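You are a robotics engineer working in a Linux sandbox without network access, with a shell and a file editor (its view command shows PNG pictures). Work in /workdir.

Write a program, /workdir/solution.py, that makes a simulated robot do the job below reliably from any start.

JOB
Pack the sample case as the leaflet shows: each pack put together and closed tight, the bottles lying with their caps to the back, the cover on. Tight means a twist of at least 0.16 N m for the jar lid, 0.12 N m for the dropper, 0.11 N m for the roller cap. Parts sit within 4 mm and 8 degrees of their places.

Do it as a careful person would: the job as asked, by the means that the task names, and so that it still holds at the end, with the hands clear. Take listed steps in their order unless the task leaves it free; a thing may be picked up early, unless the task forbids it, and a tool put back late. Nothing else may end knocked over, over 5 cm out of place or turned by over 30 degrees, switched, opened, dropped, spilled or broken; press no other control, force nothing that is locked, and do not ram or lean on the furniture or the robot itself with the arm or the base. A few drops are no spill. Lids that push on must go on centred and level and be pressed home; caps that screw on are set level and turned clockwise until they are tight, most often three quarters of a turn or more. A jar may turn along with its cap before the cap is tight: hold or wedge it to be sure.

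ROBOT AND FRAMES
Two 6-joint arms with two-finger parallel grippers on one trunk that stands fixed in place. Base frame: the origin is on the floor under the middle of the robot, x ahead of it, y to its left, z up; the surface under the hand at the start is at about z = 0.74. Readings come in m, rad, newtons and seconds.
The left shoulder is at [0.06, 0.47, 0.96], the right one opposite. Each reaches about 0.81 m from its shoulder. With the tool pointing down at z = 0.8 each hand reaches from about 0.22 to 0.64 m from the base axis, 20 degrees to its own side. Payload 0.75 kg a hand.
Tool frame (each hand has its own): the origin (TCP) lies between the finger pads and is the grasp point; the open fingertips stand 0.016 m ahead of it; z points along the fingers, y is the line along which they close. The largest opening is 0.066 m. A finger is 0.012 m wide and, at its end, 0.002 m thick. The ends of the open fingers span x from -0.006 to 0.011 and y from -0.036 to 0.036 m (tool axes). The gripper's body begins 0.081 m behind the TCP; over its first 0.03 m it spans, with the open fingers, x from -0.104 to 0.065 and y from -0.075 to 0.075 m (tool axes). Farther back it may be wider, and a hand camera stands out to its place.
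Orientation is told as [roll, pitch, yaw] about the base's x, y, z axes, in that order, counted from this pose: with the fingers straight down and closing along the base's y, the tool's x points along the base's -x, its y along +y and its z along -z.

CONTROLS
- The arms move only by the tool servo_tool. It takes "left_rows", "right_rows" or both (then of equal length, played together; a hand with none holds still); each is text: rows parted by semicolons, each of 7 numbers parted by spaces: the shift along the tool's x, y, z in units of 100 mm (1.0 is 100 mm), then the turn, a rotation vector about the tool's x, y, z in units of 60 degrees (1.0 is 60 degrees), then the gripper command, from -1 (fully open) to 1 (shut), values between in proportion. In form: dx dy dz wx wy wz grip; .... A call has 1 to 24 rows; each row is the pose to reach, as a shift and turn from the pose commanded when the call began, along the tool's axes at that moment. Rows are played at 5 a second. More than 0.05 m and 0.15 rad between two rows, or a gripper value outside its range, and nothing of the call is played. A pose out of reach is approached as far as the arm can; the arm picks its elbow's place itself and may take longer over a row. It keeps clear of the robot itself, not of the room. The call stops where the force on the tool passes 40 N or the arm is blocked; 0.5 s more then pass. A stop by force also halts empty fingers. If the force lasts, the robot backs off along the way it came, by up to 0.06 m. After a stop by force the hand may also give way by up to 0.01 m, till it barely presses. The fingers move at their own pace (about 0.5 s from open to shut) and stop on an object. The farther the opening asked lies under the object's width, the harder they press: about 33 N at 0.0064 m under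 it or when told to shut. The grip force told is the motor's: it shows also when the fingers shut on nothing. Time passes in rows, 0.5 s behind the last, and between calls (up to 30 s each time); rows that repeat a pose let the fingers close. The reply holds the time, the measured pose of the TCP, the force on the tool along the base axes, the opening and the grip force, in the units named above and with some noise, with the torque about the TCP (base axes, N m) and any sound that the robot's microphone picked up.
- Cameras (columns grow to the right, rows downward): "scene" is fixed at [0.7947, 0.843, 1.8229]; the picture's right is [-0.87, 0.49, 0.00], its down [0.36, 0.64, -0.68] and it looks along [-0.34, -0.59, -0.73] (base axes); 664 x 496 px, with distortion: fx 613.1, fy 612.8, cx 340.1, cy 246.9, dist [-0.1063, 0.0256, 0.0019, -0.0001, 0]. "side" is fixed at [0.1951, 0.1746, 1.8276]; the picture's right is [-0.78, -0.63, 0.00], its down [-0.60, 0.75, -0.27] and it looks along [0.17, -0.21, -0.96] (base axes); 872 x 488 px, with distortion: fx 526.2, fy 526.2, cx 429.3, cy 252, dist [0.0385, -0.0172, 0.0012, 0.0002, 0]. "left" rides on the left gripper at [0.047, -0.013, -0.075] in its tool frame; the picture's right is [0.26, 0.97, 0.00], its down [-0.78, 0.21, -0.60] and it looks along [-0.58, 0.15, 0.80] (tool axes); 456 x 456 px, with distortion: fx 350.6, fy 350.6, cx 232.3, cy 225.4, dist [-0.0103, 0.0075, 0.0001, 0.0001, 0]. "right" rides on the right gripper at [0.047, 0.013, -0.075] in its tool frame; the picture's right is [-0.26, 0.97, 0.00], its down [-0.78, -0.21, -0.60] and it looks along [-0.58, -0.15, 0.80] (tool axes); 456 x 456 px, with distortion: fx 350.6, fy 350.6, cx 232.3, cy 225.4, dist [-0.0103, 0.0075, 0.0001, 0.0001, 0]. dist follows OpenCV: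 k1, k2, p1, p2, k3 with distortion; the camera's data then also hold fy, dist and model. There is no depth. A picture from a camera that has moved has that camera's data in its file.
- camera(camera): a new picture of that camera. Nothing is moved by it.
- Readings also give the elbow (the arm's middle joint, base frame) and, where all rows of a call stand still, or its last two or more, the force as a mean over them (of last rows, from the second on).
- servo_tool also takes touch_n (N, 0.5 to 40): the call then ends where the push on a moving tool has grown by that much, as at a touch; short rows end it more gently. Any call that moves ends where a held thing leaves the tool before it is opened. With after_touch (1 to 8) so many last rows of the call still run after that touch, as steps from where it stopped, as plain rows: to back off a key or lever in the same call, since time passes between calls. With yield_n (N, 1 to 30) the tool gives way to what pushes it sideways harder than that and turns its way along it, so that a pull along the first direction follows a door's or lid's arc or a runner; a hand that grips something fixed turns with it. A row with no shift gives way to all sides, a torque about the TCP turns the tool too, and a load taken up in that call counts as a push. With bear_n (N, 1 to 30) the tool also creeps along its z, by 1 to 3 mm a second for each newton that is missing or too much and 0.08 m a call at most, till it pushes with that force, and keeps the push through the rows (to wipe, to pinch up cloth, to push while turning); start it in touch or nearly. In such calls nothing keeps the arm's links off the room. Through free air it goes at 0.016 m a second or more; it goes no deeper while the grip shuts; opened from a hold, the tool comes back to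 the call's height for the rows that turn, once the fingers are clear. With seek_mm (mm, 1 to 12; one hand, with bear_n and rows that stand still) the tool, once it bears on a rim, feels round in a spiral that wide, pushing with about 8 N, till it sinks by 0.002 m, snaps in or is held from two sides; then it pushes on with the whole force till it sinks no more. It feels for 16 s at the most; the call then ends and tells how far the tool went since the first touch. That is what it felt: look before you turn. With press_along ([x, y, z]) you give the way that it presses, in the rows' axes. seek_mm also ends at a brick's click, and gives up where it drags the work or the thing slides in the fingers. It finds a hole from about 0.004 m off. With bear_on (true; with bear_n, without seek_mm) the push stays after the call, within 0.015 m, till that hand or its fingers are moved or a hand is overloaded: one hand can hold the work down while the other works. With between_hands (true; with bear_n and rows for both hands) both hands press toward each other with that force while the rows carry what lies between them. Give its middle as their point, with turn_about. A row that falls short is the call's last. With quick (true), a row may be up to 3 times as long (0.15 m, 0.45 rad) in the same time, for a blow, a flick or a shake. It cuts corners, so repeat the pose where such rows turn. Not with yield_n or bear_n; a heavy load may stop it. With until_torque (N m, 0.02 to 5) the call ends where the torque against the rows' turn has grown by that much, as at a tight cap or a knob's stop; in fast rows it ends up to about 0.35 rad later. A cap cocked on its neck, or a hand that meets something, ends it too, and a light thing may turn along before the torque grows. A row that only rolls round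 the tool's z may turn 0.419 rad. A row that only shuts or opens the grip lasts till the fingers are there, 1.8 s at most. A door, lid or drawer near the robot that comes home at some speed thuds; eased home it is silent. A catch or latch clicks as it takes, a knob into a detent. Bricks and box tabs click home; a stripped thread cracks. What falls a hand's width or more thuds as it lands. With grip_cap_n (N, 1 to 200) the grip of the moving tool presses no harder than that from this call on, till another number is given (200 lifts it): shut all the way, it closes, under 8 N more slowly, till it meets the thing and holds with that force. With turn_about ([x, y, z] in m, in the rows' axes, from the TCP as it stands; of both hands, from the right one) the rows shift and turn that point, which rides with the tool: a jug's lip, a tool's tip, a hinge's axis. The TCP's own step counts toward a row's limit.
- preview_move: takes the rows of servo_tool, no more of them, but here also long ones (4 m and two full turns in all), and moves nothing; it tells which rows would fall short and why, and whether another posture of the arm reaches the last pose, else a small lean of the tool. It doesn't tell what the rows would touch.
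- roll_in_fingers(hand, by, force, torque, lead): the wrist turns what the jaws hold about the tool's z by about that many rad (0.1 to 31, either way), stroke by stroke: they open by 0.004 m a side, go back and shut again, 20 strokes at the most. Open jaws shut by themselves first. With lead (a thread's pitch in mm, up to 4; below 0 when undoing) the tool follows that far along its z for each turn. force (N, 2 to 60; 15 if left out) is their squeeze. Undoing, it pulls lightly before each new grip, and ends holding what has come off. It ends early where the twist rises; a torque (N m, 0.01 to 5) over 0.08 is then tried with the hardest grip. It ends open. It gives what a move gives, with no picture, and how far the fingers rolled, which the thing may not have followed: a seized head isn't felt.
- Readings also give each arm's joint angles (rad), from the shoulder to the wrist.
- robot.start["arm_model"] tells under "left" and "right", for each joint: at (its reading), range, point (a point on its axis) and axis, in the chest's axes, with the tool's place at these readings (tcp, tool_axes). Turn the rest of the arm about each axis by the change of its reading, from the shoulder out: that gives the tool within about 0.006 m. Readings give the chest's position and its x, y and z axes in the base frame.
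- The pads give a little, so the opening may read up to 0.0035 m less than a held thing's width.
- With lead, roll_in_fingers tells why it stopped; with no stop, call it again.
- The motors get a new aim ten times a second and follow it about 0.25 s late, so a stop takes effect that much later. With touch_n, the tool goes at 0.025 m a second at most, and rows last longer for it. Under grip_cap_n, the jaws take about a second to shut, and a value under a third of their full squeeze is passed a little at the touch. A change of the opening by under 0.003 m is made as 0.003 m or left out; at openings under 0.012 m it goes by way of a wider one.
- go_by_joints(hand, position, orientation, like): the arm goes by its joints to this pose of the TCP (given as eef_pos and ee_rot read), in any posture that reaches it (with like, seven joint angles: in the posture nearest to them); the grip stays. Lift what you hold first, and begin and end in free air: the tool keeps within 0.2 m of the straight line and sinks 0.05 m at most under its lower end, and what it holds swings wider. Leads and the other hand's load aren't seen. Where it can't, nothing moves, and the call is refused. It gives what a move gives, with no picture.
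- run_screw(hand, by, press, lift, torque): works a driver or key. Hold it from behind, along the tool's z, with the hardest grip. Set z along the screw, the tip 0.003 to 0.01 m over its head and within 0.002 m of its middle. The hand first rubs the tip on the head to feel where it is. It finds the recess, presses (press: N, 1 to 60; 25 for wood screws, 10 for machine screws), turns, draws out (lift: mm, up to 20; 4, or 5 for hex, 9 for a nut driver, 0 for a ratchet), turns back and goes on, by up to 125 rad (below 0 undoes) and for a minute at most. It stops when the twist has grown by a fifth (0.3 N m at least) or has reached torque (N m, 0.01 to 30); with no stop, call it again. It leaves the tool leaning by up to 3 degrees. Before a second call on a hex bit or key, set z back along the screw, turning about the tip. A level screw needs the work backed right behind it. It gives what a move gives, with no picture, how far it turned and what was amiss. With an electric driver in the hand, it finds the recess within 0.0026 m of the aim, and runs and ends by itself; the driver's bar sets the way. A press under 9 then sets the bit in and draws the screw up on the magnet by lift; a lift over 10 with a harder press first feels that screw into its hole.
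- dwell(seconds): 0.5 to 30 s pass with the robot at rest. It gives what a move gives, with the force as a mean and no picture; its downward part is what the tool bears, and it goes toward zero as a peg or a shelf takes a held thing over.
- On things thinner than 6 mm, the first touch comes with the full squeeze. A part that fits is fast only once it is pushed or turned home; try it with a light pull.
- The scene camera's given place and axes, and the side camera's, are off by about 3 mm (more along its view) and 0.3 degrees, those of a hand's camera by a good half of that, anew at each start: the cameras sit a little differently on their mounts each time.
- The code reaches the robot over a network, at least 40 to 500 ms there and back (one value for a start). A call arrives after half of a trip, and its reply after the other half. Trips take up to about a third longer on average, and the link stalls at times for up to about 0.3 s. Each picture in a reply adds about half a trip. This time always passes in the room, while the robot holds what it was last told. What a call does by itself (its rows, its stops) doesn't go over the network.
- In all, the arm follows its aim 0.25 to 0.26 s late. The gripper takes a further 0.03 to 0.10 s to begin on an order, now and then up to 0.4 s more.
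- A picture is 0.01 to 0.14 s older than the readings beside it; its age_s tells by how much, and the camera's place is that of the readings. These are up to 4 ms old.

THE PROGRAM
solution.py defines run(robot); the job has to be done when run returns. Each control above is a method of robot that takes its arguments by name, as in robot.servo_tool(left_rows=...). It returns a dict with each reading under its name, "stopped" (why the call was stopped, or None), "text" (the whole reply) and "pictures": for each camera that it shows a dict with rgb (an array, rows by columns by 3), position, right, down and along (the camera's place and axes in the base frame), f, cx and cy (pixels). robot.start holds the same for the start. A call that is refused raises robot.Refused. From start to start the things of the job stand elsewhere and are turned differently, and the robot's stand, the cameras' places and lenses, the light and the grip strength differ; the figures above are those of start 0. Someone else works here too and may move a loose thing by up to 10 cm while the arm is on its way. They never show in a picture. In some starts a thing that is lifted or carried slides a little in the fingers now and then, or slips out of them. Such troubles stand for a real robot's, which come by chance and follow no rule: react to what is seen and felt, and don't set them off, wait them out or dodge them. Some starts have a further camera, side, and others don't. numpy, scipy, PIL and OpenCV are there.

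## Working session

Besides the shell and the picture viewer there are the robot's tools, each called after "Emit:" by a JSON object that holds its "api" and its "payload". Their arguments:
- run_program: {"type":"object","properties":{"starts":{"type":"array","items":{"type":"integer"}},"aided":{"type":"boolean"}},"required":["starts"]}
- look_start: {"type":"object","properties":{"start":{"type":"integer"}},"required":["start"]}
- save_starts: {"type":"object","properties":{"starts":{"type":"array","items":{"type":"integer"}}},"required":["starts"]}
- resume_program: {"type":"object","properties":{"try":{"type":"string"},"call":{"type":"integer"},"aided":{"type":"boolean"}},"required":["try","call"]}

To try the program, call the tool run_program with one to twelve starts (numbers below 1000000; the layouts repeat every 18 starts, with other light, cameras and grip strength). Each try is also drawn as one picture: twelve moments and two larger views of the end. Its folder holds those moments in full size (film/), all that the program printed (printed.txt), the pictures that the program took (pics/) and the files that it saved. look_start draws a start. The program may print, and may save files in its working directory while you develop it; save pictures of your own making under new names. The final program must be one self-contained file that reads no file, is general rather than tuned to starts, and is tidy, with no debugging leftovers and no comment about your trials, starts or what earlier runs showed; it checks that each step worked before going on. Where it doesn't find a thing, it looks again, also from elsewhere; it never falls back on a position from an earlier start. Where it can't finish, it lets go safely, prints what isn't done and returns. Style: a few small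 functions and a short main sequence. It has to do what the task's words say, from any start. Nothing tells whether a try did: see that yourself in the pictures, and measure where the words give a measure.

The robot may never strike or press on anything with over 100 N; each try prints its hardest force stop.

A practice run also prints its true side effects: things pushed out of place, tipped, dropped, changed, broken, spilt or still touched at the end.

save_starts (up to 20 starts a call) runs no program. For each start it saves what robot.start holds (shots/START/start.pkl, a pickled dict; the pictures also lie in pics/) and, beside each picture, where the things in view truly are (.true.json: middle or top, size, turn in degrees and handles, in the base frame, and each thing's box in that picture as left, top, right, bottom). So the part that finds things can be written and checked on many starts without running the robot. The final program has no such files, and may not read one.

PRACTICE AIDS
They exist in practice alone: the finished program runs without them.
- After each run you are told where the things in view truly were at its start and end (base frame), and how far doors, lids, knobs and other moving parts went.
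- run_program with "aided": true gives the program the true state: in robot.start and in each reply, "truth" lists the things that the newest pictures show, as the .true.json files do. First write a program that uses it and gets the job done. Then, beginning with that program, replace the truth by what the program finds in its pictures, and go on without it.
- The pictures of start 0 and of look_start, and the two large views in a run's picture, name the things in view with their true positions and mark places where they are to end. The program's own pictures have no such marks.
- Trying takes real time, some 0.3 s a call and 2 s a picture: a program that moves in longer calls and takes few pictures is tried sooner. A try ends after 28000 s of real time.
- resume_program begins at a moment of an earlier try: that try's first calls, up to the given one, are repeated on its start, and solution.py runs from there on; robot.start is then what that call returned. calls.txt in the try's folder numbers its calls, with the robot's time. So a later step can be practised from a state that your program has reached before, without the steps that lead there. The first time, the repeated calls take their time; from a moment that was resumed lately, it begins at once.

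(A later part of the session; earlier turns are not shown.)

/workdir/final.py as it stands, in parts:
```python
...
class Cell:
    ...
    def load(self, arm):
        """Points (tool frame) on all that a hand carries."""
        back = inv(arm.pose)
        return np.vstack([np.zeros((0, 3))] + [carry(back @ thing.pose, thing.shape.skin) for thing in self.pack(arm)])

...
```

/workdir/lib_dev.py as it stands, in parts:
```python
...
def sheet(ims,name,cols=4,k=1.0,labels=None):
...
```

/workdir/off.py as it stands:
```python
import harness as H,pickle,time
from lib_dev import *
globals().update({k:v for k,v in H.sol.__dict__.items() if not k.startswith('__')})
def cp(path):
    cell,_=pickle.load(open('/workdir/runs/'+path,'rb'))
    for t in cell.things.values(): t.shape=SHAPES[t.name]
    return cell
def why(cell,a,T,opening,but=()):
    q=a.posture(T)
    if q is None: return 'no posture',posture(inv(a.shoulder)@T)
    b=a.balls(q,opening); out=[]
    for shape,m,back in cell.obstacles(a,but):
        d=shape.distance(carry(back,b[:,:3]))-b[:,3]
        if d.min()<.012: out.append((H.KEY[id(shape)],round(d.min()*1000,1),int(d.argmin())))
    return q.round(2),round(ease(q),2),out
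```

Emit:
{"api": "run_program", "payload": {"starts": [106,108,109,110,111,112,113,114,115,117]}}

```text
start 106: the program ran to its end; ended at 2147 s after 1306 calls; force stops 0; side effects: none; picture: runs/053_start106/film.png
truly, at the start (base frame, m): cream jar middle [0.362, 0.406, 0.766], turned -111.0 degrees; inner cup middle [0.309, 0.302, 0.764], turned -155.0 degrees; jar liner middle [0.362, 0.192, 0.754], turned -90.0 degrees; dropper bottle middle [0.475, -0.445, 0.788], turned -9.0 degrees; roller bottle middle [0.377, -0.394, 0.781], turned -18.0 degrees; perfume bottle middle [0.461, -0.357, 0.791], turned -139.0 degrees; powder compact middle [0.321, -0.129, 0.759], turned -180.0 degrees; case cover middle [0.528, 0.352, 0.787], turned 110.0 degrees; jar lid middle [0.354, 0.071, 0.758], turned -111.0 degrees; dropper middle [0.537, -0.23, 0.809], turned -90.0 degrees; roller insert middle [0.345, -0.307, 0.757], turned 145.0 degrees; roller cap middle [0.542, -0.409, 0.76], turned 28.0 degrees; perfume cap middle [0.571, -0.348, 0.763], turned 107.0 degrees; dropper hanger middle [0.537, -0.23, 0.782], turned -90.0 degrees; kitting board middle [0.452, -0.03, 0.745], turned -90.0 degrees; sample case middle [0.497, -0.03, 0.763], turned -90.0 degrees
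truly, at the end (base frame, m): cream jar middle [0.53, 0.051, 0.778], turned 170.0 degrees; inner cup middle [0.53, 0.051, 0.781], turned 54.0 degrees; jar liner middle [0.531, 0.052, 0.793], turned -32.0 degrees; dropper bottle middle [0.481, -0.015, 0.778], turned 91.0 degrees; roller bottle middle [0.49, -0.063, 0.777], turned 90.0 degrees; perfume bottle middle [0.496, -0.117, 0.776], turned -90.0 degrees; powder compact middle [0.458, 0.049, 0.776], turned -179.0 degrees; case cover middle [0.496, -0.033, 0.793], turned 91.0 degrees; jar lid middle [0.53, 0.051, 0.793], turned -104.0 degrees; dropper middle [0.501, -0.015, 0.778], turned 91.0 degrees; roller insert middle [0.523, -0.062, 0.777], turned -89.0 degrees; roller cap middle [0.524, -0.062, 0.777], turned 91.0 degrees; perfume cap middle [0.529, -0.117, 0.776], turned -90.0 degrees; dropper hanger middle [0.537, -0.23, 0.782], turned -90.0 degrees
Setback: the jar is not where it was.
Setback: the roller bottle does not seem to be in its seat.

start 108: the program ran to its end; ended at 1826 s after 1125 calls; force stops 0; side effects: none; picture: runs/053_start108/film.png
truly, at the start (base frame, m): cream jar middle [0.368, 0.353, 0.766], turned -46.0 degrees; inner cup middle [0.39, 0.081, 0.764], turned 134.0 degrees; jar liner middle [0.412, 0.242, 0.754], turned -90.0 degrees; dropper bottle middle [0.37, -0.296, 0.788], turned -54.0 degrees; roller bottle middle [0.395, -0.395, 0.781], turned 110.0 degrees; perfume bottle middle [0.583, -0.396, 0.791], turned -65.0 degrees; powder compact middle [0.402, -0.164, 0.759], turned 66.0 degrees; case cover middle [0.557, 0.31, 0.787], turned -90.0 degrees; jar lid middle [0.407, 0.16, 0.758], turned -90.0 degrees; dropper middle [0.587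, -0.18, 0.809], turned -90.0 degrees; roller insert middle [0.484, -0.187, 0.757], turned -180.0 degrees; roller cap middle [0.463, -0.253, 0.76], turned 151.0 degrees; perfume cap middle [0.582, -0.296, 0.763], turned 171.0 degrees; kitting board middle [0.502, 0.02, 0.745], turned -90.0 degrees; sample case middle [0.547, 0.02, 0.763], turned -90.0 degrees; dropper hanger middle [0.587, -0.18, 0.782], turned -90.0 degrees
truly, at the end (base frame, m): cream jar middle [0.578, 0.103, 0.778], turned -37.0 degrees; jar liner middle [0.579, 0.102, 0.793], turned -111.0 degrees; dropper bottle middle [0.53, 0.035, 0.778], turned -91.0 degrees; roller bottle middle [0.397, -0.394, 0.781], turned 106.0 degrees; perfume bottle middle [0.583, -0.396, 0.791], turned -65.0 degrees; powder compact middle [0.402, -0.164, 0.759], turned 66.0 degrees; case cover middle [0.557, 0.31, 0.787], turned -90.0 degrees; jar lid middle [0.578, 0.103, 0.793], turned 161.0 degrees; dropper middle [0.55, 0.034, 0.778], turned -91.0 degrees; roller insert middle [0.477, -0.363, 0.758], turned 108.0 degrees; roller cap middle [0.463, -0.253, 0.76], turned 151.0 degrees; perfume cap middle [0.582, -0.296, 0.763], turned 171.0 degrees
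Setback: the insert does not seem to be in its seat.
Setback: the insert did not snap in.
Setback: the insert did not snap in.
Setback: the insert did not snap in.
Setback: the insert did not snap in.
Setback: the insert did not snap in.
Setback: the insert did not snap in.
Setback: the insert did not snap in.
Stopped: the insert did not snap in. Not done: press_home (insert), put_in (roller cap), screw_tight (roller cap), put_in (roller bottle), put_in (perfume cap), press_home (perfume cap), put_in (perfume bottle), put_in (compact), put_in (cover)

start 109: the program ran to its end; ended at 2206 s after 1309 calls; force stops 0; side effects: none; picture: runs/053_start109/film.png
truly, at the start (base frame, m): cream jar middle [0.358, 0.328, 0.766], turned -90.0 degrees; inner cup middle [0.433, 0.33, 0.764], turned -121.0 degrees; jar liner middle [0.393, 0.237, 0.754], turned 29.0 degrees; dropper bottle middle [0.355, -0.383, 0.788], turned 110.0 degrees; roller bottle middle [0.377, -0.212, 0.781], turned 15.0 degrees; perfume bottle middle [0.521, -0.471, 0.752], turned 23.0 degrees; powder compact middle [0.413, 0.006, 0.759], turned 146.0 degrees; case cover middle [0.557, 0.31, 0.787], turned -90.0 degrees; jar lid middle [0.407, 0.16, 0.758], turned -90.0 degrees; dropper middle [0.587, -0.18, 0.809], turned -90.0 degrees; roller insert middle [0.531, -0.216, 0.757], turned 80.0 degrees; roller cap middle [0.402, -0.099, 0.76], turned 71.0 degrees; perfume cap middle [0.356, -0.32, 0.763], turned 159.0 degrees; kitting board middle [0.502, 0.02, 0.745], turned -90.0 degrees; sample case middle [0.547, 0.02, 0.763], turned -90.0 degrees; dropper hanger middle [0.587, -0.18, 0.782], turned -90.0 degrees
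truly, at the end (base frame, m): cream jar middle [0.579, 0.1, 0.778], turned -112.0 degrees; inner cup middle [0.579, 0.1, 0.781], turned -105.0 degrees; jar liner middle [0.579, 0.101, 0.793], turned 14.0 degrees; dropper bottle middle [0.531, 0.034, 0.779], turned -89.0 degrees; roller bottle middle [0.538, -0.013, 0.777], turned -89.0 degrees; perfume bottle middle [0.546, -0.068, 0.776], turned 91.0 degrees; powder compact middle [0.507, 0.099, 0.776], turned -179.0 degrees; case cover middle [0.546, 0.016, 0.793], turned -89.0 degrees; jar lid middle [0.579, 0.1, 0.793], turned 160.0 degrees; dropper middle [0.551, 0.035, 0.779], turned -89.0 degrees; roller insert middle [0.572, -0.013, 0.777], turned 91.0 degrees; roller cap middle [0.572, -0.013, 0.777], turned -90.0 degrees; perfume cap middle [0.578, -0.068, 0.776], turned 91.0 degrees
Setback: found no way to set the perfume bottle down.

start 110: the program ran to its end; ended at 2465 s after 1374 calls; force stops 0; side effects: none; picture: runs/053_start110/film.png
truly, at the start (base frame, m): cream jar middle [0.343, 0.441, 0.766], turned 61.0 degrees; inner cup middle [0.306, 0.34, 0.764], turned 89.0 degrees; jar liner middle [0.314, 0.247, 0.754], turned -156.0 degrees; dropper bottle middle [0.31, 0.111, 0.788], turned -94.0 degrees; roller bottle middle [0.547, -0.301, 0.781], turned 158.0 degrees; perfume bottle middle [0.313, -0.29, 0.791], turned 10.0 degrees; powder compact middle [0.354, -0.376, 0.759], turned -154.0 degrees; case cover middle [0.507, 0.31, 0.787], turned -90.0 degrees; jar lid middle [0.345, 0.034, 0.758], turned 88.0 degrees; dropper middle [0.537, -0.18, 0.809], turned -90.0 degrees; roller insert middle [0.563, -0.35, 0.757], turned 24.0 degrees; roller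 cap middle [0.56, -0.262, 0.76], turned 128.0 degrees; perfume cap middle [0.442, -0.31, 0.763], turned 61.0 degrees; dropper hanger middle [0.537, -0.18, 0.782], turned -90.0 degrees; kitting board middle [0.452, 0.02, 0.745], turned -90.0 degrees; sample case middle [0.497, 0.02, 0.763], turned -90.0 degrees
truly, at the end (base frame, m): cream jar middle [0.529, 0.104, 0.778], turned -4.0 degrees; inner cup middle [0.528, 0.104, 0.781], turned 46.0 degrees; jar liner middle [0.528, 0.104, 0.793], turned -65.0 degrees; dropper bottle middle [0.48, 0.038, 0.779], turned -90.0 degrees; roller bottle middle [0.487, -0.009, 0.777], turned -89.0 degrees; perfume bottle middle [0.494, -0.064, 0.776], turned 91.0 degrees; powder compact middle [0.457, 0.104, 0.776], turned 91.0 degrees; case cover middle [0.495, 0.019, 0.793], turned 90.0 degrees; jar lid middle [0.529, 0.104, 0.793], turned 60.0 degrees; dropper middle [0.499, 0.038, 0.779], turned -90.0 degrees; roller insert middle [0.52, -0.009, 0.777], turned 90.0 degrees; roller cap middle [0.521, -0.009, 0.777], turned -89.0 degrees; perfume cap middle [0.526, -0.064, 0.776], turned -89.0 degrees; dropper hanger middle [0.537, -0.18, 0.782], turned -90.0 degrees
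Setback: found no way to set the insert down.
Setback: found no way to set the roller cap down.

start 111: the program ran to its end; ended at 2433 s after 1287 calls; force stops 0; side effects: none; picture: runs/053_start111/film.png
truly, at the start (base frame, m): cream jar middle [0.373, 0.456, 0.766], turned 72.0 degrees; inner cup middle [0.316, 0.32, 0.764], turned -117.0 degrees; jar liner middle [0.362, 0.242, 0.754], turned -90.0 degrees; dropper bottle middle [0.396, -0.22, 0.788], turned -113.0 degrees; roller bottle middle [0.549, -0.358, 0.781], turned 69.0 degrees; perfume bottle middle [0.329, -0.065, 0.791], turned 6.0 degrees; powder compact middle [0.379, -0.341, 0.759], turned 10.0 degrees; case cover middle [0.56, 0.394, 0.787], turned 74.0 degrees; jar lid middle [0.342, 0.109, 0.758], turned -85.0 degrees; dropper middle [0.537, -0.18, 0.809], turned -90.0 degrees; roller insert middle [0.358, 0.013, 0.757], turned -37.0 degrees; roller cap middle [0.335, -0.21, 0.76], turned -115.0 degrees; perfume cap middle [0.452, -0.385, 0.763], turned -23.0 degrees; kitting board middle [0.452, 0.02, 0.745], turned -90.0 degrees; sample case middle [0.497, 0.02, 0.763], turned -90.0 degrees; dropper hanger middle [0.537, -0.18, 0.782], turned -90.0 degrees
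truly, at the end (base frame, m): cream jar middle [0.53, 0.101, 0.778], turned -162.0 degrees; inner cup middle [0.529, 0.102, 0.781], turned 85.0 degrees; jar liner middle [0.529, 0.102, 0.793], turned 126.0 degrees; dropper bottle middle [0.481, 0.036, 0.779], turned 90.0 degrees; roller bottle middle [0.488, -0.012, 0.777], turned 91.0 degrees; perfume bottle middle [0.496, -0.065, 0.776], turned -90.0 degrees; powder compact middle [0.458, 0.101, 0.776], turned -90.0 degrees; case cover middle [0.496, 0.017, 0.793], turned 90.0 degrees; jar lid middle [0.53, 0.101, 0.793], turned 30.0 degrees; dropper middle [0.501, 0.036, 0.779], turned 90.0 degrees; roller insert middle [0.522, -0.012, 0.777], turned -90.0 degrees; roller cap middle [0.522, -0.012, 0.777], turned 91.0 degrees; perfume cap middle [0.528, -0.065, 0.776], turned -90.0 degrees; dropper hanger middle [0.537, -0.18, 0.782], turned -90.0 degrees
Setback: the roller bottle does not seem to be in its seat.

start 112: the program ran to its end; ended at 1998 s after 1178 calls; force stops 0; side effects: none; picture: runs/053_start112/film.png
truly, at the start (base frame, m): cream jar middle [0.388, 0.393, 0.766], turned 148.0 degrees; inner cup middle [0.362, 0.12, 0.764], turned 73.0 degrees; jar liner middle [0.441, 0.465, 0.752], turned 93.0 degrees; dropper bottle middle [0.35, -0.093, 0.788], turned -27.0 degrees; roller bottle middle [0.509, -0.187, 0.781], turned 54.0 degrees; perfume bottle middle [0.369, -0.264, 0.791], turned 145.0 degrees; powder compact middle [0.49, -0.327, 0.759], turned 110.0 degrees; case cover middle [0.557, 0.31, 0.787], turned -90.0 degrees; jar lid middle [0.409, 0.009, 0.758], turned 23.0 degrees; dropper middle [0.587, -0.18, 0.809], turned -90.0 degrees;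 roller insert middle [0.549, -0.389, 0.757], turned -165.0 degrees; roller cap middle [0.362, -0.348, 0.76], turned 46.0 degrees; perfume cap middle [0.45, -0.225, 0.763], turned -45.0 degrees; dropper hanger middle [0.587, -0.18, 0.782], turned -90.0 degrees; kitting board middle [0.502, 0.02, 0.745], turned -90.0 degrees; sample case middle [0.547, 0.02, 0.763], turned -90.0 degrees
truly, at the end (base frame, m): cream jar middle [0.579, 0.105, 0.778], turned 102.0 degrees; inner cup middle [0.58, 0.105, 0.781], turned 48.0 degrees; jar liner middle [0.58, 0.105, 0.793], turned 27.0 degrees; dropper bottle middle [0.531, 0.039, 0.778], turned 90.0 degrees; roller bottle middle [0.51, -0.186, 0.781], turned 54.0 degrees; perfume bottle middle [0.369, -0.264, 0.791], turned 145.0 degrees; powder compact middle [0.49, -0.327, 0.759], turned 110.0 degrees; case cover middle [0.47, 0.26, 0.787], turned 29.0 degrees; jar lid middle [0.579, 0.105, 0.793], turned -7.0 degrees; dropper middle [0.551, 0.039, 0.778], turned -90.0 degrees; roller insert middle [0.51, -0.186, 0.815], turned 158.0 degrees; roller cap middle [0.362, -0.348, 0.76], turned 46.0 degrees; perfume cap middle [0.45, -0.225, 0.763], turned -45.0 degrees
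Setback: could not calibrate the right arm.
Setback: could not calibrate the right arm.
Setback: the jar is not where it was.
Setback: found no way to take the roller cap.
Setback: found no way to take the roller cap.
Setback: found no way to take the roller cap.
Setback: the roller cap is not where it was.
Setback: found no way to take the roller cap.
Setback: found no way to take the roller cap.
Setback: found no way to take the roller cap.
Stopped: found no way to take the roller cap. Not done: put_in (roller cap), screw_tight (roller cap), put_in (roller bottle), put_in (perfume cap), press_home (perfume cap), put_in (perfume bottle), put_in (compact), put_in (cover)

start 113: the program ran to its end; ended at 2228 s after 1284 calls; force stops 0; side effects: none; picture: runs/053_start113/film.png
truly, at the start (base frame, m): cream jar middle [0.368, 0.344, 0.766], turned -170.0 degrees; inner cup middle [0.428, 0.255, 0.764], turned -171.0 degrees; jar liner middle [0.367, 0.133, 0.754], turned 52.0 degrees; dropper bottle middle [0.386, -0.468, 0.788], turned -90.0 degrees; roller bottle middle [0.644, -0.332, 0.781], turned -39.0 degrees; perfume bottle middle [0.577, -0.344, 0.791], turned 136.0 degrees; powder compact middle [0.367, -0.3, 0.759], turned 37.0 degrees; case cover middle [0.557, 0.26, 0.787], turned -90.0 degrees; jar lid middle [0.413, 0.042, 0.758], turned 53.0 degrees; dropper middle [0.587, -0.23, 0.809], turned -90.0 degrees; roller insert middle [0.412, -0.147, 0.757], turned -70.0 degrees; roller cap middle [0.593, -0.427, 0.76], turned 80.0 degrees; perfume cap middle [0.378, -0.22, 0.763], turned -114.0 degrees; kitting board middle [0.502, -0.03, 0.745], turned -90.0 degrees; sample case middle [0.547, -0.03, 0.763], turned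 -90.0 degrees; dropper hanger middle [0.587, -0.23, 0.782], turned -90.0 degrees
truly, at the end (base frame, m): cream jar middle [0.577, 0.051, 0.778], turned 100.0 degrees; inner cup middle [0.577, 0.051, 0.781], turned 163.0 degrees; dropper bottle middle [0.529, -0.017, 0.778], turned -89.0 degrees; roller bottle middle [0.536, -0.062, 0.777], turned 91.0 degrees; perfume bottle middle [0.545, -0.117, 0.776], turned 91.0 degrees; powder compact middle [0.505, 0.05, 0.776], turned -179.0 degrees; case cover middle [0.545, -0.034, 0.793], turned -89.0 degrees; jar lid middle [0.577, 0.051, 0.793], turned 72.0 degrees; dropper middle [0.549, -0.017, 0.778], turned 91.0 degrees; roller insert middle [0.57, -0.061, 0.777], turned -89.0 degrees; roller cap middle [0.571, -0.061, 0.777], turned 91.0 degrees; perfume cap middle [0.577, -0.117, 0.776], turned -89.0 degrees

start 114: the program ran to its end; ended at 2255 s after 1282 calls; force stops 0; side effects: none; picture: runs/053_start114/film.png
truly, at the start (base frame, m): cream jar middle [0.379, 0.449, 0.766], turned 50.0 degrees; inner cup middle [0.409, 0.349, 0.764], turned 12.0 degrees; jar liner middle [0.366, 0.238, 0.754], turned -62.0 degrees; dropper bottle middle [0.474, -0.387, 0.788], turned 159.0 degrees; roller bottle middle [0.579, -0.236, 0.781], turned -135.0 degrees; perfume bottle middle [0.516, -0.331, 0.791], turned -42.0 degrees; powder compact middle [0.386, 0.115, 0.759], turned 153.0 degrees; case cover middle [0.557, 0.31, 0.787], turned -90.0 degrees; jar lid middle [0.417, 0.021, 0.758], turned 177.0 degrees; dropper middle [0.587, -0.18, 0.809], turned -90.0 degrees; roller insert middle [0.354, -0.275, 0.757], turned -130.0 degrees; roller cap middle [0.391, -0.12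, 0.76], turned -24.0 degrees; perfume cap middle [0.549, -0.408, 0.763], turned 95.0 degrees; kitting board middle [0.502, 0.02, 0.745], turned -90.0 degrees; sample case middle [0.547, 0.02, 0.763], turned -90.0 degrees; dropper hanger middle [0.587, -0.18, 0.782], turned -90.0 degrees
truly, at the end (base frame, m): cream jar middle [0.58, 0.102, 0.778], turned 108.0 degrees; inner cup middle [0.58, 0.102, 0.781], turned -31.0 degrees; jar liner middle [0.58, 0.102, 0.793], turned -145.0 degrees; dropper bottle middle [0.53, 0.034, 0.779], turned 90.0 degrees; roller bottle middle [0.537, -0.011, 0.777], turned -89.0 degrees; perfume bottle middle [0.543, -0.066, 0.776], turned -90.0 degrees; powder compact middle [0.507, 0.102, 0.776], turned 90.0 degrees; case cover middle [0.545, 0.018, 0.793], turned -90.0 degrees; jar lid middle [0.58, 0.102, 0.793], turned 178.0 degrees; dropper middle [0.55, 0.034, 0.779], turned 90.0 degrees; roller insert middle [0.57, -0.01, 0.777], turned -90.0 degrees; roller cap middle [0.571, -0.01, 0.777], turned -179.0 degrees; perfume cap middle [0.576, -0.066, 0.776], turned 90.0 degrees
Setback: the lid is not where it was.
Setback: found no way to set the roller bottle down.

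start 115: the program ran to its end; ended at 2437 s after 1340 calls; force stops 0; side effects: none; picture: runs/053_start115/film.png
truly, at the start (base frame, m): cream jar middle [0.363, 0.4, 0.766], turned 170.0 degrees; inner cup middle [0.37, 0.288, 0.764], turned -104.0 degrees; jar liner middle [0.319, 0.042, 0.754], turned -170.0 degrees; dropper bottle middle [0.343, -0.531, 0.756], turned -177.0 degrees; roller bottle middle [0.519, -0.382, 0.781], turned -131.0 degrees; perfume bottle middle [0.5, -0.451, 0.791], turned 108.0 degrees; powder compact middle [0.396, -0.352, 0.759], turned 47.0 degrees; case cover middle [0.507, 0.26, 0.787], turned -90.0 degrees; jar lid middle [0.363, -0.108, 0.758], turned -10.0 degrees; dropper middle [0.537, -0.23, 0.809], turned -90.0 degrees; roller insert middle [0.429, -0.199, 0.757], turned -128.0 degrees; roller cap middle [0.406, -0.428, 0.76], turned 96.0 degrees; perfume cap middle [0.462, -0.349, 0.763], turned -74.0 degrees; kitting board middle [0.452, -0.03, 0.745], turned -90.0 degrees; sample case middle [0.497, -0.03, 0.763], turned -90.0 degrees; dropper hanger middle [0.537, -0.23, 0.782], turned -90.0 degrees
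truly, at the end (base frame, m): cream jar middle [0.527, 0.049, 0.778], turned 118.0 degrees; inner cup middle [0.527, 0.049, 0.781], turned -147.0 degrees; jar liner middle [0.527, 0.049, 0.793], turned -66.0 degrees; dropper bottle middle [0.478, -0.018, 0.779], turned -89.0 degrees; roller bottle middle [0.486, -0.065, 0.777], turned -90.0 degrees; perfume bottle middle [0.493, -0.118, 0.776], turned 91.0 degrees; powder compact middle [0.455, 0.048, 0.776], turned 90.0 degrees; case cover middle [0.494, -0.035, 0.793], turned -90.0 degrees; jar lid middle [0.527, 0.049, 0.793], turned -4.0 degrees; dropper middle [0.498, -0.018, 0.779], turned 91.0 degrees; roller insert middle [0.52, -0.065, 0.777], turned -90.0 degrees; roller cap middle [0.52, -0.065, 0.777], turned -90.0 degrees; perfume cap middle [0.525, -0.118, 0.776], turned 91.0 degrees; dropper hanger middle [0.537, -0.23, 0.782], turned -90.0 degrees
Setback: the liner is not where it was.
Setback: found no way to set the insert down.

start 117: the program ran to its end; ended at 2633 s after 1293 calls; force stops 0; side effects: none; picture: runs/053_start117/film.png
truly, at the start (base frame, m): cream jar middle [0.297, 0.413, 0.766], turned -32.0 degrees; inner cup middle [0.513, 0.192, 0.764], turned 48.0 degrees; jar liner middle [0.289, 0.138, 0.754], turned -60.0 degrees; dropper bottle middle [0.392, -0.149, 0.788], turned 37.0 degrees; roller bottle middle [0.264, -0.253, 0.781], turned 116.0 degrees; perfume bottle middle [0.311, -0.074, 0.791], turned 41.0 degrees; powder compact middle [0.287, -0.409, 0.759], turned -12.0 degrees; case cover middle [0.455, 0.382, 0.787], turned 88.0 degrees; jar lid middle [0.297, 0.037, 0.758], turned 128.0 degrees; dropper middle [0.487, -0.18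, 0.809], turned -90.0 degrees; roller insert middle [0.515, -0.368, 0.757], turned 38.0 degrees; roller cap middle [0.344, -0.417, 0.76], turned 4.0 degrees; perfume cap middle [0.453, -0.401, 0.763], turned 29.0 degrees; kitting board middle [0.402, 0.02, 0.745], turned -90.0 degrees; sample case middle [0.447, 0.02, 0.763], turned -90.0 degrees; dropper hanger middle [0.487, -0.18, 0.782], turned -90.0 degrees
truly, at the end (base frame, m): cream jar middle [0.478, 0.099, 0.778], turned -60.0 degrees; inner cup middle [0.479, 0.099, 0.781], turned 175.0 degrees; jar liner middle [0.479, 0.1, 0.793], turned 152.0 degrees; dropper bottle middle [0.43, 0.032, 0.779], turned 90.0 degrees; roller bottle middle [0.437, -0.014, 0.777], turned -90.0 degrees; perfume bottle middle [0.443, -0.068, 0.776], turned -90.0 degrees; powder compact middle [0.406, 0.098, 0.776], turned 0.0 degrees; case cover middle [0.445, 0.015, 0.793], turned -90.0 degrees; jar lid middle [0.478, 0.099, 0.793], turned 123.0 degrees; dropper middle [0.449, 0.032, 0.779], turned -90.0 degrees; roller insert middle [0.471, -0.014, 0.777], turned -90.0 degrees; roller cap middle [0.471, -0.014, 0.777], turned -90.0 degrees; perfume cap middle [0.475, -0.068, 0.776], turned 90.0 degrees; dropper hanger middle [0.487, -0.18, 0.782], turned -90.0 degrees
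Setback: found no way to set the roller cap down.
Setback: found no way to pass the roller cap on.
```

```bash
cd /workdir; awk 'NR%6==1' mon.txt | head -20; python3 - <<'EOF'
from off import *
import pickle,glob
for run in ['051_start30','051_start31','051_start32','051_start33','051_start35']:
    last=None; out=[]
    cps=[(int(p.split('cp_')[1][:4]),p.split('cp_')[1][5:-4]) for p in sorted(glob.glob(f'runs/{run}/cp_*'))]
    for p in sorted(glob.glob(f'runs/{run}/looks/*.pkl')):
        cell,arm,pic,truth=pickle.load(open(p,'rb'))
        t=truth.get('case')
        if t:
            cur=(tuple(np.round(np.array(t['centre'])*1000,1)),t['yaw'])
            n=int(p[-8:-4])
            if last is None or abs(np.subtract(cur[0],last[0])).max()>0.5 or abs(cur[1]-last[1])>0.5:
                out.append(f"{n} {[c[1] for c in cps if c[0]<=n][-1:]} {[float(x) for x in cur[0]]} {cur[1]}"); last=cur
    print(run,*out,sep='\n   ')
print(truth['case'])
EOF
```

```text
051_start30
   6 [] [547.0, 20.0, 763.0] -90.0
   467 ['screw_tight_lid'] [546.0, 21.0, 763.0] -90.0
   748 ['put_in_dropper_bottle'] [546.0, 18.0, 763.0] -89.0
   1017 ['put_in_roller_bottle'] [546.0, 17.0, 763.0] -89.0
   1265 ['put_in_perfume_bottle'] [546.0, 16.0, 763.0] -89.0
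051_start31
   6 [] [497.0, -30.0, 763.0] -90.0
   440 ['screw_tight_lid'] [496.0, -30.0, 763.0] -90.0
   453 ['screw_tight_lid'] [496.0, -29.0, 763.0] -90.0
   746 ['put_in_dropper_bottle'] [496.0, -31.0, 763.0] -89.0
   1052 ['put_in_roller_bottle'] [495.0, -33.0, 763.0] -90.0
   1239 ['put_in_compact'] [494.0, -34.0, 763.0] -89.0
051_start32
   6 [] [547.0, -30.0, 763.0] -90.0
   543 ['screw_tight_lid'] [546.0, -29.0, 763.0] -90.0
   815 ['put_in_dropper_bottle'] [546.0, -31.0, 763.0] -90.0
   841 ['put_in_insert'] [546.0, -31.0, 763.0] -89.0
051_start33
   6 [] [497.0, -30.0, 763.0] -90.0
   439 ['screw_tight_lid'] [497.0, -29.0, 763.0] -90.0
   741 ['put_in_dropper_bottle'] [497.0, -31.0, 763.0] -90.0
   1005 ['put_in_roller_bottle'] [497.0, -33.0, 763.0] -90.0
051_start35
   6 [] [547.0, 20.0, 763.0] -90.0
   499 ['screw_tight_lid'] [545.0, 22.0, 763.0] -89.0
   872 ['put_in_dropper_bottle'] [545.0, 20.0, 763.0] -89.0
   1114 ['put_in_roller_bottle'] [544.0, 19.0, 763.0] -89.0
   1245 ['put_in_perfume_bottle'] [545.0, 19.0, 763.0] -89.0
   1295 ['put_in_compact'] [545.0, 20.0, 763.0] -89.0
   1352 ['put_in_cover'] [544.0, 20.0, 763.0] -89.0
{'name': 'sample case', 'centre': [0.544, 0.02, 0.763], 'size': [0.254, 0.158, 0.026], 'yaw': -89.0, 'tilt': 0, 'foot_top_z': [0.75, 0.776], 'call': 1355}awk: fatal: cannot open file `mon.txt' for reading: No such file or directory
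```

```bash
cd /workdir; head -c 600 runs/053_start108/calls.txt; echo; ls runs/053_start108/pics | wc -l; ls runs/053_start108/pics | tail -5; cat runs/053_start108/pics/$(ls runs/053_start108/pics | grep json | tail -1) | head -c 700; echo; cat sh.py; cat off.py; grep -n camera runs/053_start108/calls.txt | tail -40 | cut -c1-60 | tr '\n' ';'
```

```text
1 0.9 s go_by_joints
2 1.7 s go_by_joints
3 4.2 s servo_tool
4 8.1 s servo_tool
5 9.2 s dwell
6 9.3 s camera
7 15.8 s servo_tool
8 21.1 s servo_tool
9 22.2 s dwell
10 22.3 s camera
11 23.8 s servo_tool
12 24.9 s dwell
13 25.1 s camera
14 28.6 s servo_tool
15 29.7 s dwell
16 29.8 s camera
17 31.3 s servo_tool
18 36.8 s servo_tool
19 38.6 s servo_tool
20 39.7 s dwell
21 39.8 s camera
22 41.5 s servo_tool
23 47.0 s servo_tool
24 52.4 s servo_tool
25 54.8 s servo_tool
26 56.3 s servo_tool
27 57.4 s dwell
28 57.5 s camera
29 60.9 s servo_tool
30 62.0 s dwell
31 62.1 s camera
32 65.2 s servo_tool
33
396
993_left.png
996_left.json
996_left.png
999_left.json
999_left.png
{"position": [0.3594, 0.5024, 1.0556], "right": [-0.9981, 0.0063, -0.062], "down": [-0.009, 0.97, 0.2431], "along": [0.0617, 0.2432, -0.9681], "f": 350.6, "cx": 232.3, "cy": 225.4, "fy": 350.6, "dist": [-0.0103, 0.0075, 0.0001, 0.0001, 0], "model": "radial", "age_s": 0.019}
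"""dev: python3 sh.py cols scale glob... -> view/a.png"""
import sys,glob,os
from lib_dev import *
fs=[f for g in sys.argv[3:] for f in sorted(glob.glob(g))]
sheet([np.array(Image.open(f).convert('RGB')) for f in fs],'a',int(sys.argv[1]),float(sys.argv[2]),[f.split('start')[-1].replace('/s_',' ').replace('/film','').rsplit('.',1)[0] for f in fs])
import harness as H,pickle,time
from lib_dev import *
globals().update({k:v for k,v in H.sol.__dict__.items() if not k.startswith('__')})
def cp(path):
    cell,_=pickle.load(open('/workdir/runs/'+path,'rb'))
    for t in cell.things.values(): t.shape=SHAPES[t.name]
    return cell
def why(cell,a,T,opening,but=()):
    q=a.posture(T)
    if q is None: return 'no posture',posture(inv(a.shoulder)@T)
    b=a.balls(q,opening); out=[]
    for shape,m,back in cell.obstacles(a,but):
        d=shape.distance(carry(back,b[:,:3]))-b[:,3]
        if d.min()<.012: out.append((H.KEY[id(shape)],round(d.min()*1000,1),int(d.argmin())))
    return q.round(2),round(ease(q),2),out
840:840 1468.0 s camera;843:843 1473.4 s camera;846:846 1477.2 s camera;849:849 1480.8 s camera;852:852 1484.5 s camera;855:855 1488.1 s camera;858:858 1491.9 s camera;861:861 1495.1 s camera;864:864 1499.2 s camera;868:868 1508.3 s camera;871:871 1514.3 s camera;874:874 1518.0 s camera;877:877 1523.7 s camera;880:880 1528.1 s camera;883:883 1532.5 s camera;886:886 1536.3 s camera;889:889 1540.8 s camera;894:894 1559.2 s camera;897:897 1562.8 s camera;900:900 1566.1 s camera;903:903 1570.7 s camera;906:906 1574.1 s camera;909:909 1577.7 s camera;912:912 1581.2 s camera;915:915 1584.6 s camera;919:919 1594.0 s camera;922:922 1597.6 s camera;925:925 1601.3 s camera;928:928 1605.2 s camera;931:931 1609.8 s camera;934:934 1613.2 s camera;937:937 1616.8 s camera;940:940 1620.7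 s camera;944:944 1637.1 s camera;969:969 1662.4 s camera;996:996 1689.2 s camera;1022:1022 1715.6 s camera;1047:1047 1740.4 s camera;1074:1074 1767.1 s camera;1100:1100 1797.3 s camera;
```

```bash
cd /workdir; ls runs/053_start108/pics/*.png | sed 's/.*\///' | sort -n | tail -85 | tr '\n' ' '; python3 - <<'EOF'
from lib_dev import *
import glob,os
fs=sorted(glob.glob('runs/053_start108/pics/*.png'),key=lambda f:int(os.path.basename(f).split('_')[0]))
fs=[f for f in fs if 735<int(os.path.basename(f).split('_')[0])<815]
print(len(fs))
sheet([(255*(np.array(Image.open(f).convert('RGB'))/255)**.7).astype(np.uint8) for f in fs],'a',5,0.65,[os.path.basename(f) for f in fs])
EOF
```

```text
574_right.png 592_left.png 595_left.png 600_right.png 603_right.png 606_right.png 609_right.png 616_right.png 620_right.png 623_right.png 648_right.png 653_right.png 664_right.png 669_right.png 673_left.png 723_left.png 747_left.png 750_right.png 758_right.png 766_right.png 769_left.png 772_left.png 787_left.png 791_left.png 796_right.png 799_right.png 802_right.png 805_right.png 809_left.png 813_right.png 820_right.png 823_right.png 837_right.png 845_right.png 850_right.png 856_right.png 866_right.png 870_right.png 873_right.png 878_right.png 882_right.png 885_right.png 888_right.png 891_right.png 894_right.png 897_right.png 901_right.png 904_right.png 907_right.png 910_right.png 913_right.png 916_right.png 919_right.png 922_right.png 926_left.png 929_left.png 932_left.png 935_left.png 938_left.png 941_left.png 944_left.png 947_left.png 953_right.png 956_right.png 959_right.png 962_right.png 965_right.png 968_right.png 971_right.png 974_right.png 978_left.png 981_left.png 984_left.png 987_left.png 990_left.png 993_left.png 996_left.png 999_left.png 1004_right.png 1029_right.png 1056_right.png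 1082_right.png 1108_right.png 1135_right.png 1161_right.png 14
```

View /workdir/view/a.png

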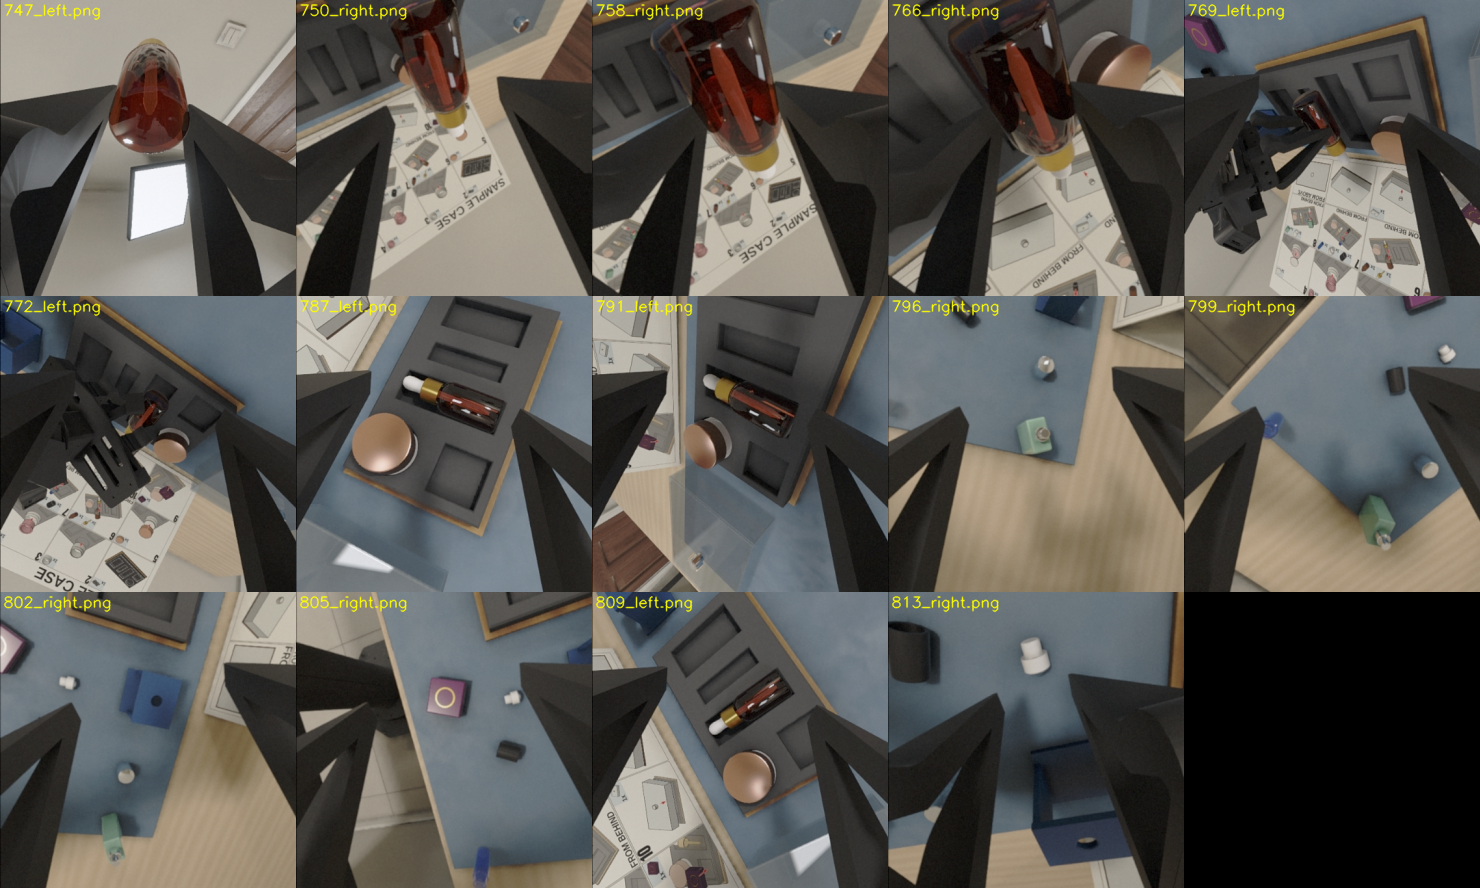

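```bash
cd /workdir; cat > pv.py <<'EOF'
"""dev: python3 pv.py RUN from to cols scale [max] -> view/a.png of the program's own pictures"""
import sys,glob,os
from lib_dev import *
num=lambda f:int(os.path.basename(f).split('_')[0])
fs=[f for f in sorted(glob.glob(f'runs/{sys.argv[1]}/pics/*.png'),key=num) if int(sys.argv[2])<=num(f)<=int(sys.argv[3])][:int(sys.argv[6]) if len(sys.argv)>6 else 99]
sheet([(255*(np.array(Image.open(f).convert('RGB'))/255)**.7).astype(np.uint8) for f in fs],'a',int(sys.argv[4]),float(sys.argv[5]),[os.path.basename(f)[:-4] for f in fs])
EOF
python3 pv.py 053_start108 820 901 5 0.7; sed -n 765,800p runs/053_start108/calls.txt | tr '\n' ';'
```

```text
765 1373.7 s servo_tool;766 1374.8 s dwell;767 1375.0 s camera;768 1376.3 s servo_tool;769 1377.1 s servo_tool;770 1377.9 s servo_tool;771 1378.7 s servo_tool;772 1379.8 s servo_tool;773 1380.8 s servo_tool;774 1381.6 s servo_tool;775 1382.8 s servo_tool;776 1383.9 s servo_tool;777 1385.4 s servo_tool;778 1390.8 s servo_tool;779 1392.8 s servo_tool;780 1393.9 s dwell;781 1394.0 s camera;782 1395.2 s servo_tool;783 1396.0 s servo_tool;784 1396.8 s servo_tool;785 1398.7 s servo_tool;786 1399.9 s servo_tool;787 1401.0 s dwell;788 1401.1 s camera;789 1403.0 s servo_tool;790 1407.6 s servo_tool;791 1409.0 s servo_tool;792 1410.2 s dwell;793 1410.2 s camera;794 1411.5 s servo_tool;795 1412.5 s servo_tool;796 1413.3 s servo_tool;797 1414.1 s servo_tool;798 1415.3 s dwell;799 1415.4 s camera;800 1416.4 s servo_tool;
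```

View /workdir/view/a.png

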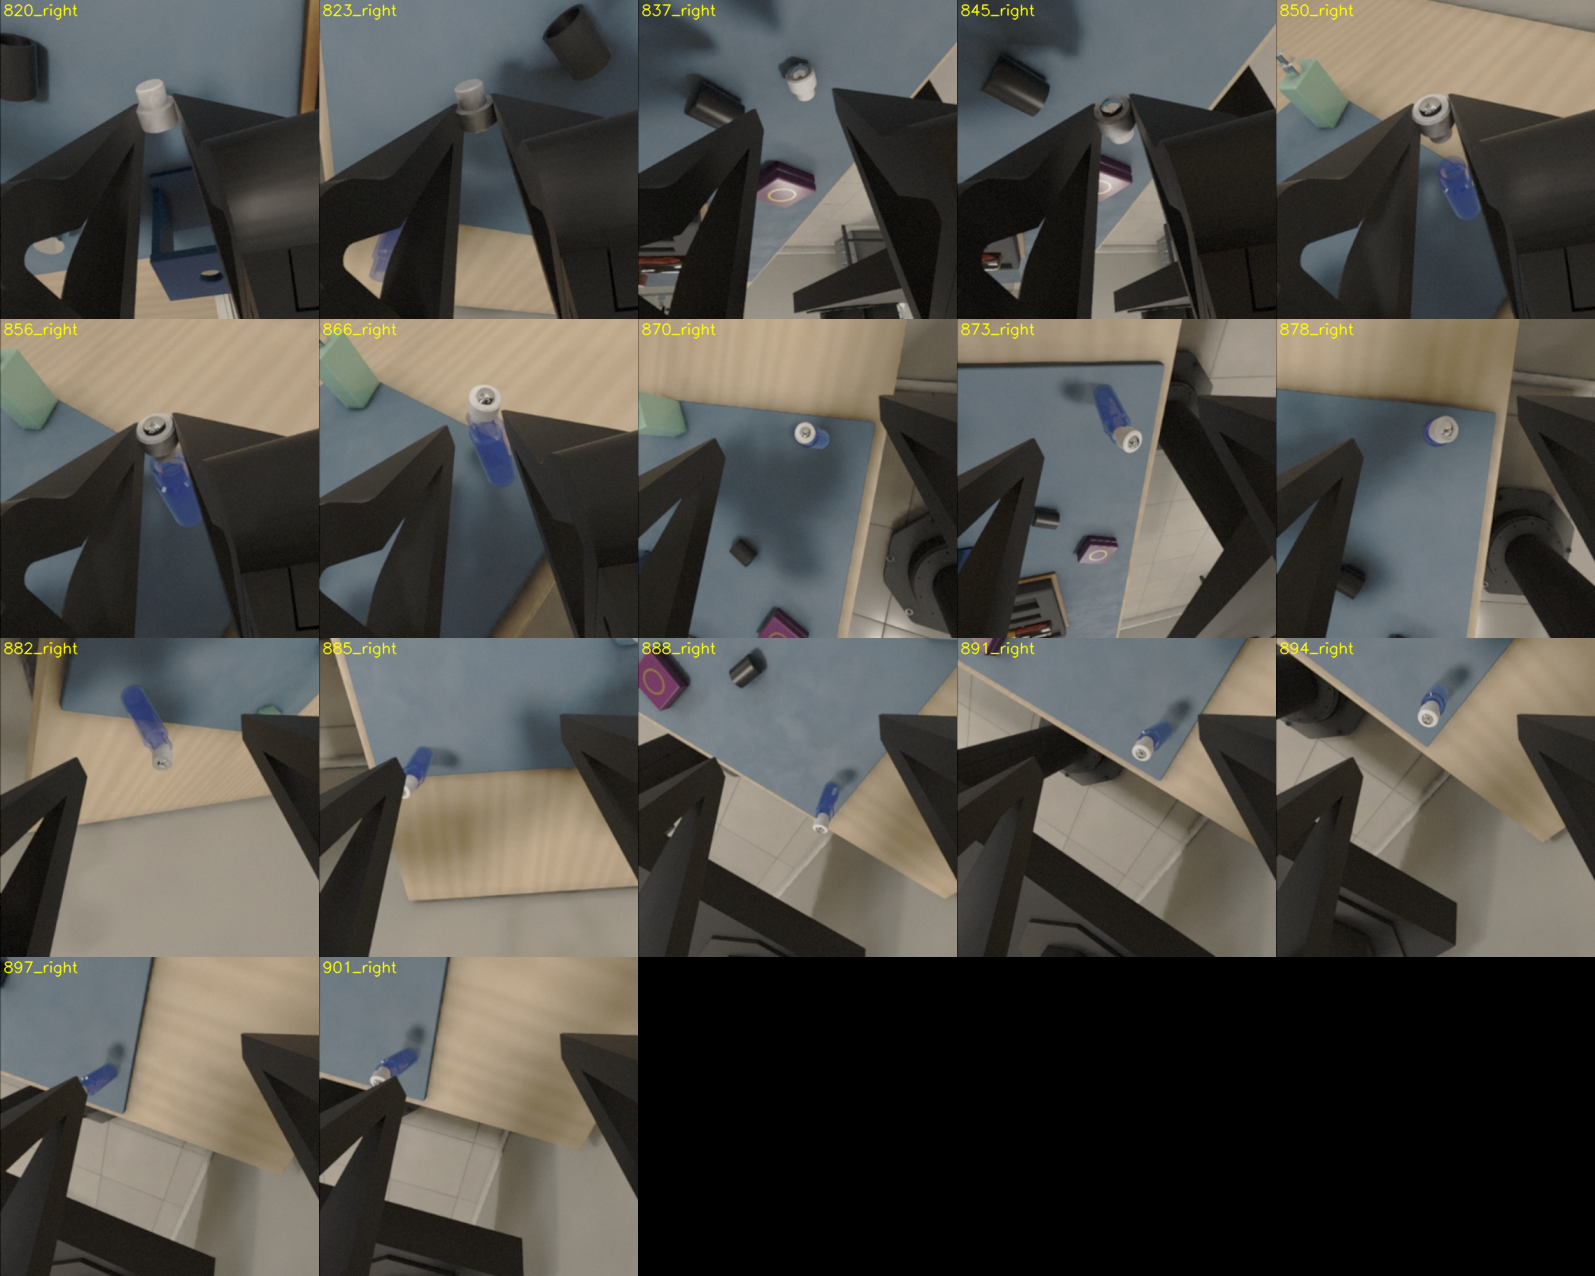

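```bash
cd /workdir; python3 - <<'EOF'
from lib_dev import *
ims=[];labs=[]
for n,(x,y) in {'856':(225,170),'866':(235,130),'873':(245,170),'882':(220,140),'1004':(228,160),'1029':(228,160),'1056':(228,160),'1161':(228,160)}.items():
    im=np.array(Image.open(f'runs/053_start108/pics/{n}_right.png').convert('RGB'))
    h=80 if int(n)<1000 else 150
    im=cv2.resize(im[max(0,y-h):y+h,x-h:x+h],(380,380),interpolation=cv2.INTER_CUBIC); ims.append((255*(im/255)**.7).astype(np.uint8)); labs.append(n)
sheet(ims,'a',4,1,labs)
EOF
cat overs.py; grep -h -A14 '== press_home_insert' runs/051_start3[0-3]/log.txt | grep -v 'adjust\|stand_ready' | cut -c1-170
```

```text
import glob,re,collections,sys
D=collections.defaultdict(list)
for f in sorted(glob.glob('runs/04[124]_*/log.txt')+glob.glob('runs/05[1-9]_*/log.txt')+glob.glob('runs/0[6-9]?_*/log.txt')):
    step=None;mate=False
    for l in open(f):
        if '== ' in l: step=l.split('== ')[1].strip(); mate=False
        elif 'grasp' in l or 'relocate' in l: mate=False
        elif 'true?' in l and l.count(' d=')==2: mate=True
        elif 'lowered' in l and 'over ' in l and mate: D[step].append(float(l.split('over ')[1]))
        elif 'seated?' in l: mate=False
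for k,v in D.items():
    c=collections.Counter(int(round(x)) for x in v); print(k,' '.join(f'{a}:{c[a]}' for a in sorted(c)))
[808 1625s cpu177] == press_home_insert
[820 1647s cpu177]     lowered [0.2, -1.2] [-1.65, -0.12, -4.66] tips 72.683 over 4.655
[821 1648s cpu177]     press 4 [8.5, 2.1, 14.0] [2.7, 3.07, 88.78] 
[822 1650s cpu177]     press 7 [5.9, 0.1, 16.0] [2.65, 2.88, 88.56] 
[823 1651s cpu177]   said servo_tool ['heard: snap'] 
[823 1651s cpu177]     press 10 [-5.3, -1.9, 16.5] [1.26, 3.36, 88.04] heard: snap
[825 1654s cpu177] == put_in_roller_cap
--
[855 1399s cpu177] == press_home_insert
[867 1416s cpu177]     lowered [0.1, -1.4] [-2.81, -0.47, -4.54] tips 72.554 over 4.537
[868 1417s cpu177]   said servo_tool ['heard: snap'] 
[868 1417s cpu177]     press 4 [3.5, 0.6, 15.1] [2.61, 3.64, 87.92] heard: snap
[870 1419s cpu177] == put_in_roller_cap
--
[863 1463s cpu188] == press_home_insert
[873 1474s cpu188]     lowered [-0.3, -1.1] [-1.64, -0.64, -4.54] tips 72.469 over 4.535
[874 1476s cpu188]     press 4 [4.7, 0.6, 16.8] [1.73, 3.72, 88.67] 
[875 1476s cpu188]   said servo_tool ['heard: snap'] 
[875 1476s cpu188]     press 7 [3.4, 0.6, 18.1] [1.04, 3.72, 87.88] heard: snap
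[877 1479s cpu188] == put_in_roller_cap
--
[784 1490s cpu183] == press_home_insert
[796 1508s cpu184]     lowered [1.7, -1.4] [-1.9, -1.78, -4.69] tips 72.525 over 4.691
[797 1509s cpu184]   said servo_tool ['heard: snap'] 
[797 1509s cpu184]     press 4 [2.8, 1.3, 15.2] [4.84, 1.7, 88.23] heard: snap
[799 1512s cpu184] == put_in_roller_cap
```

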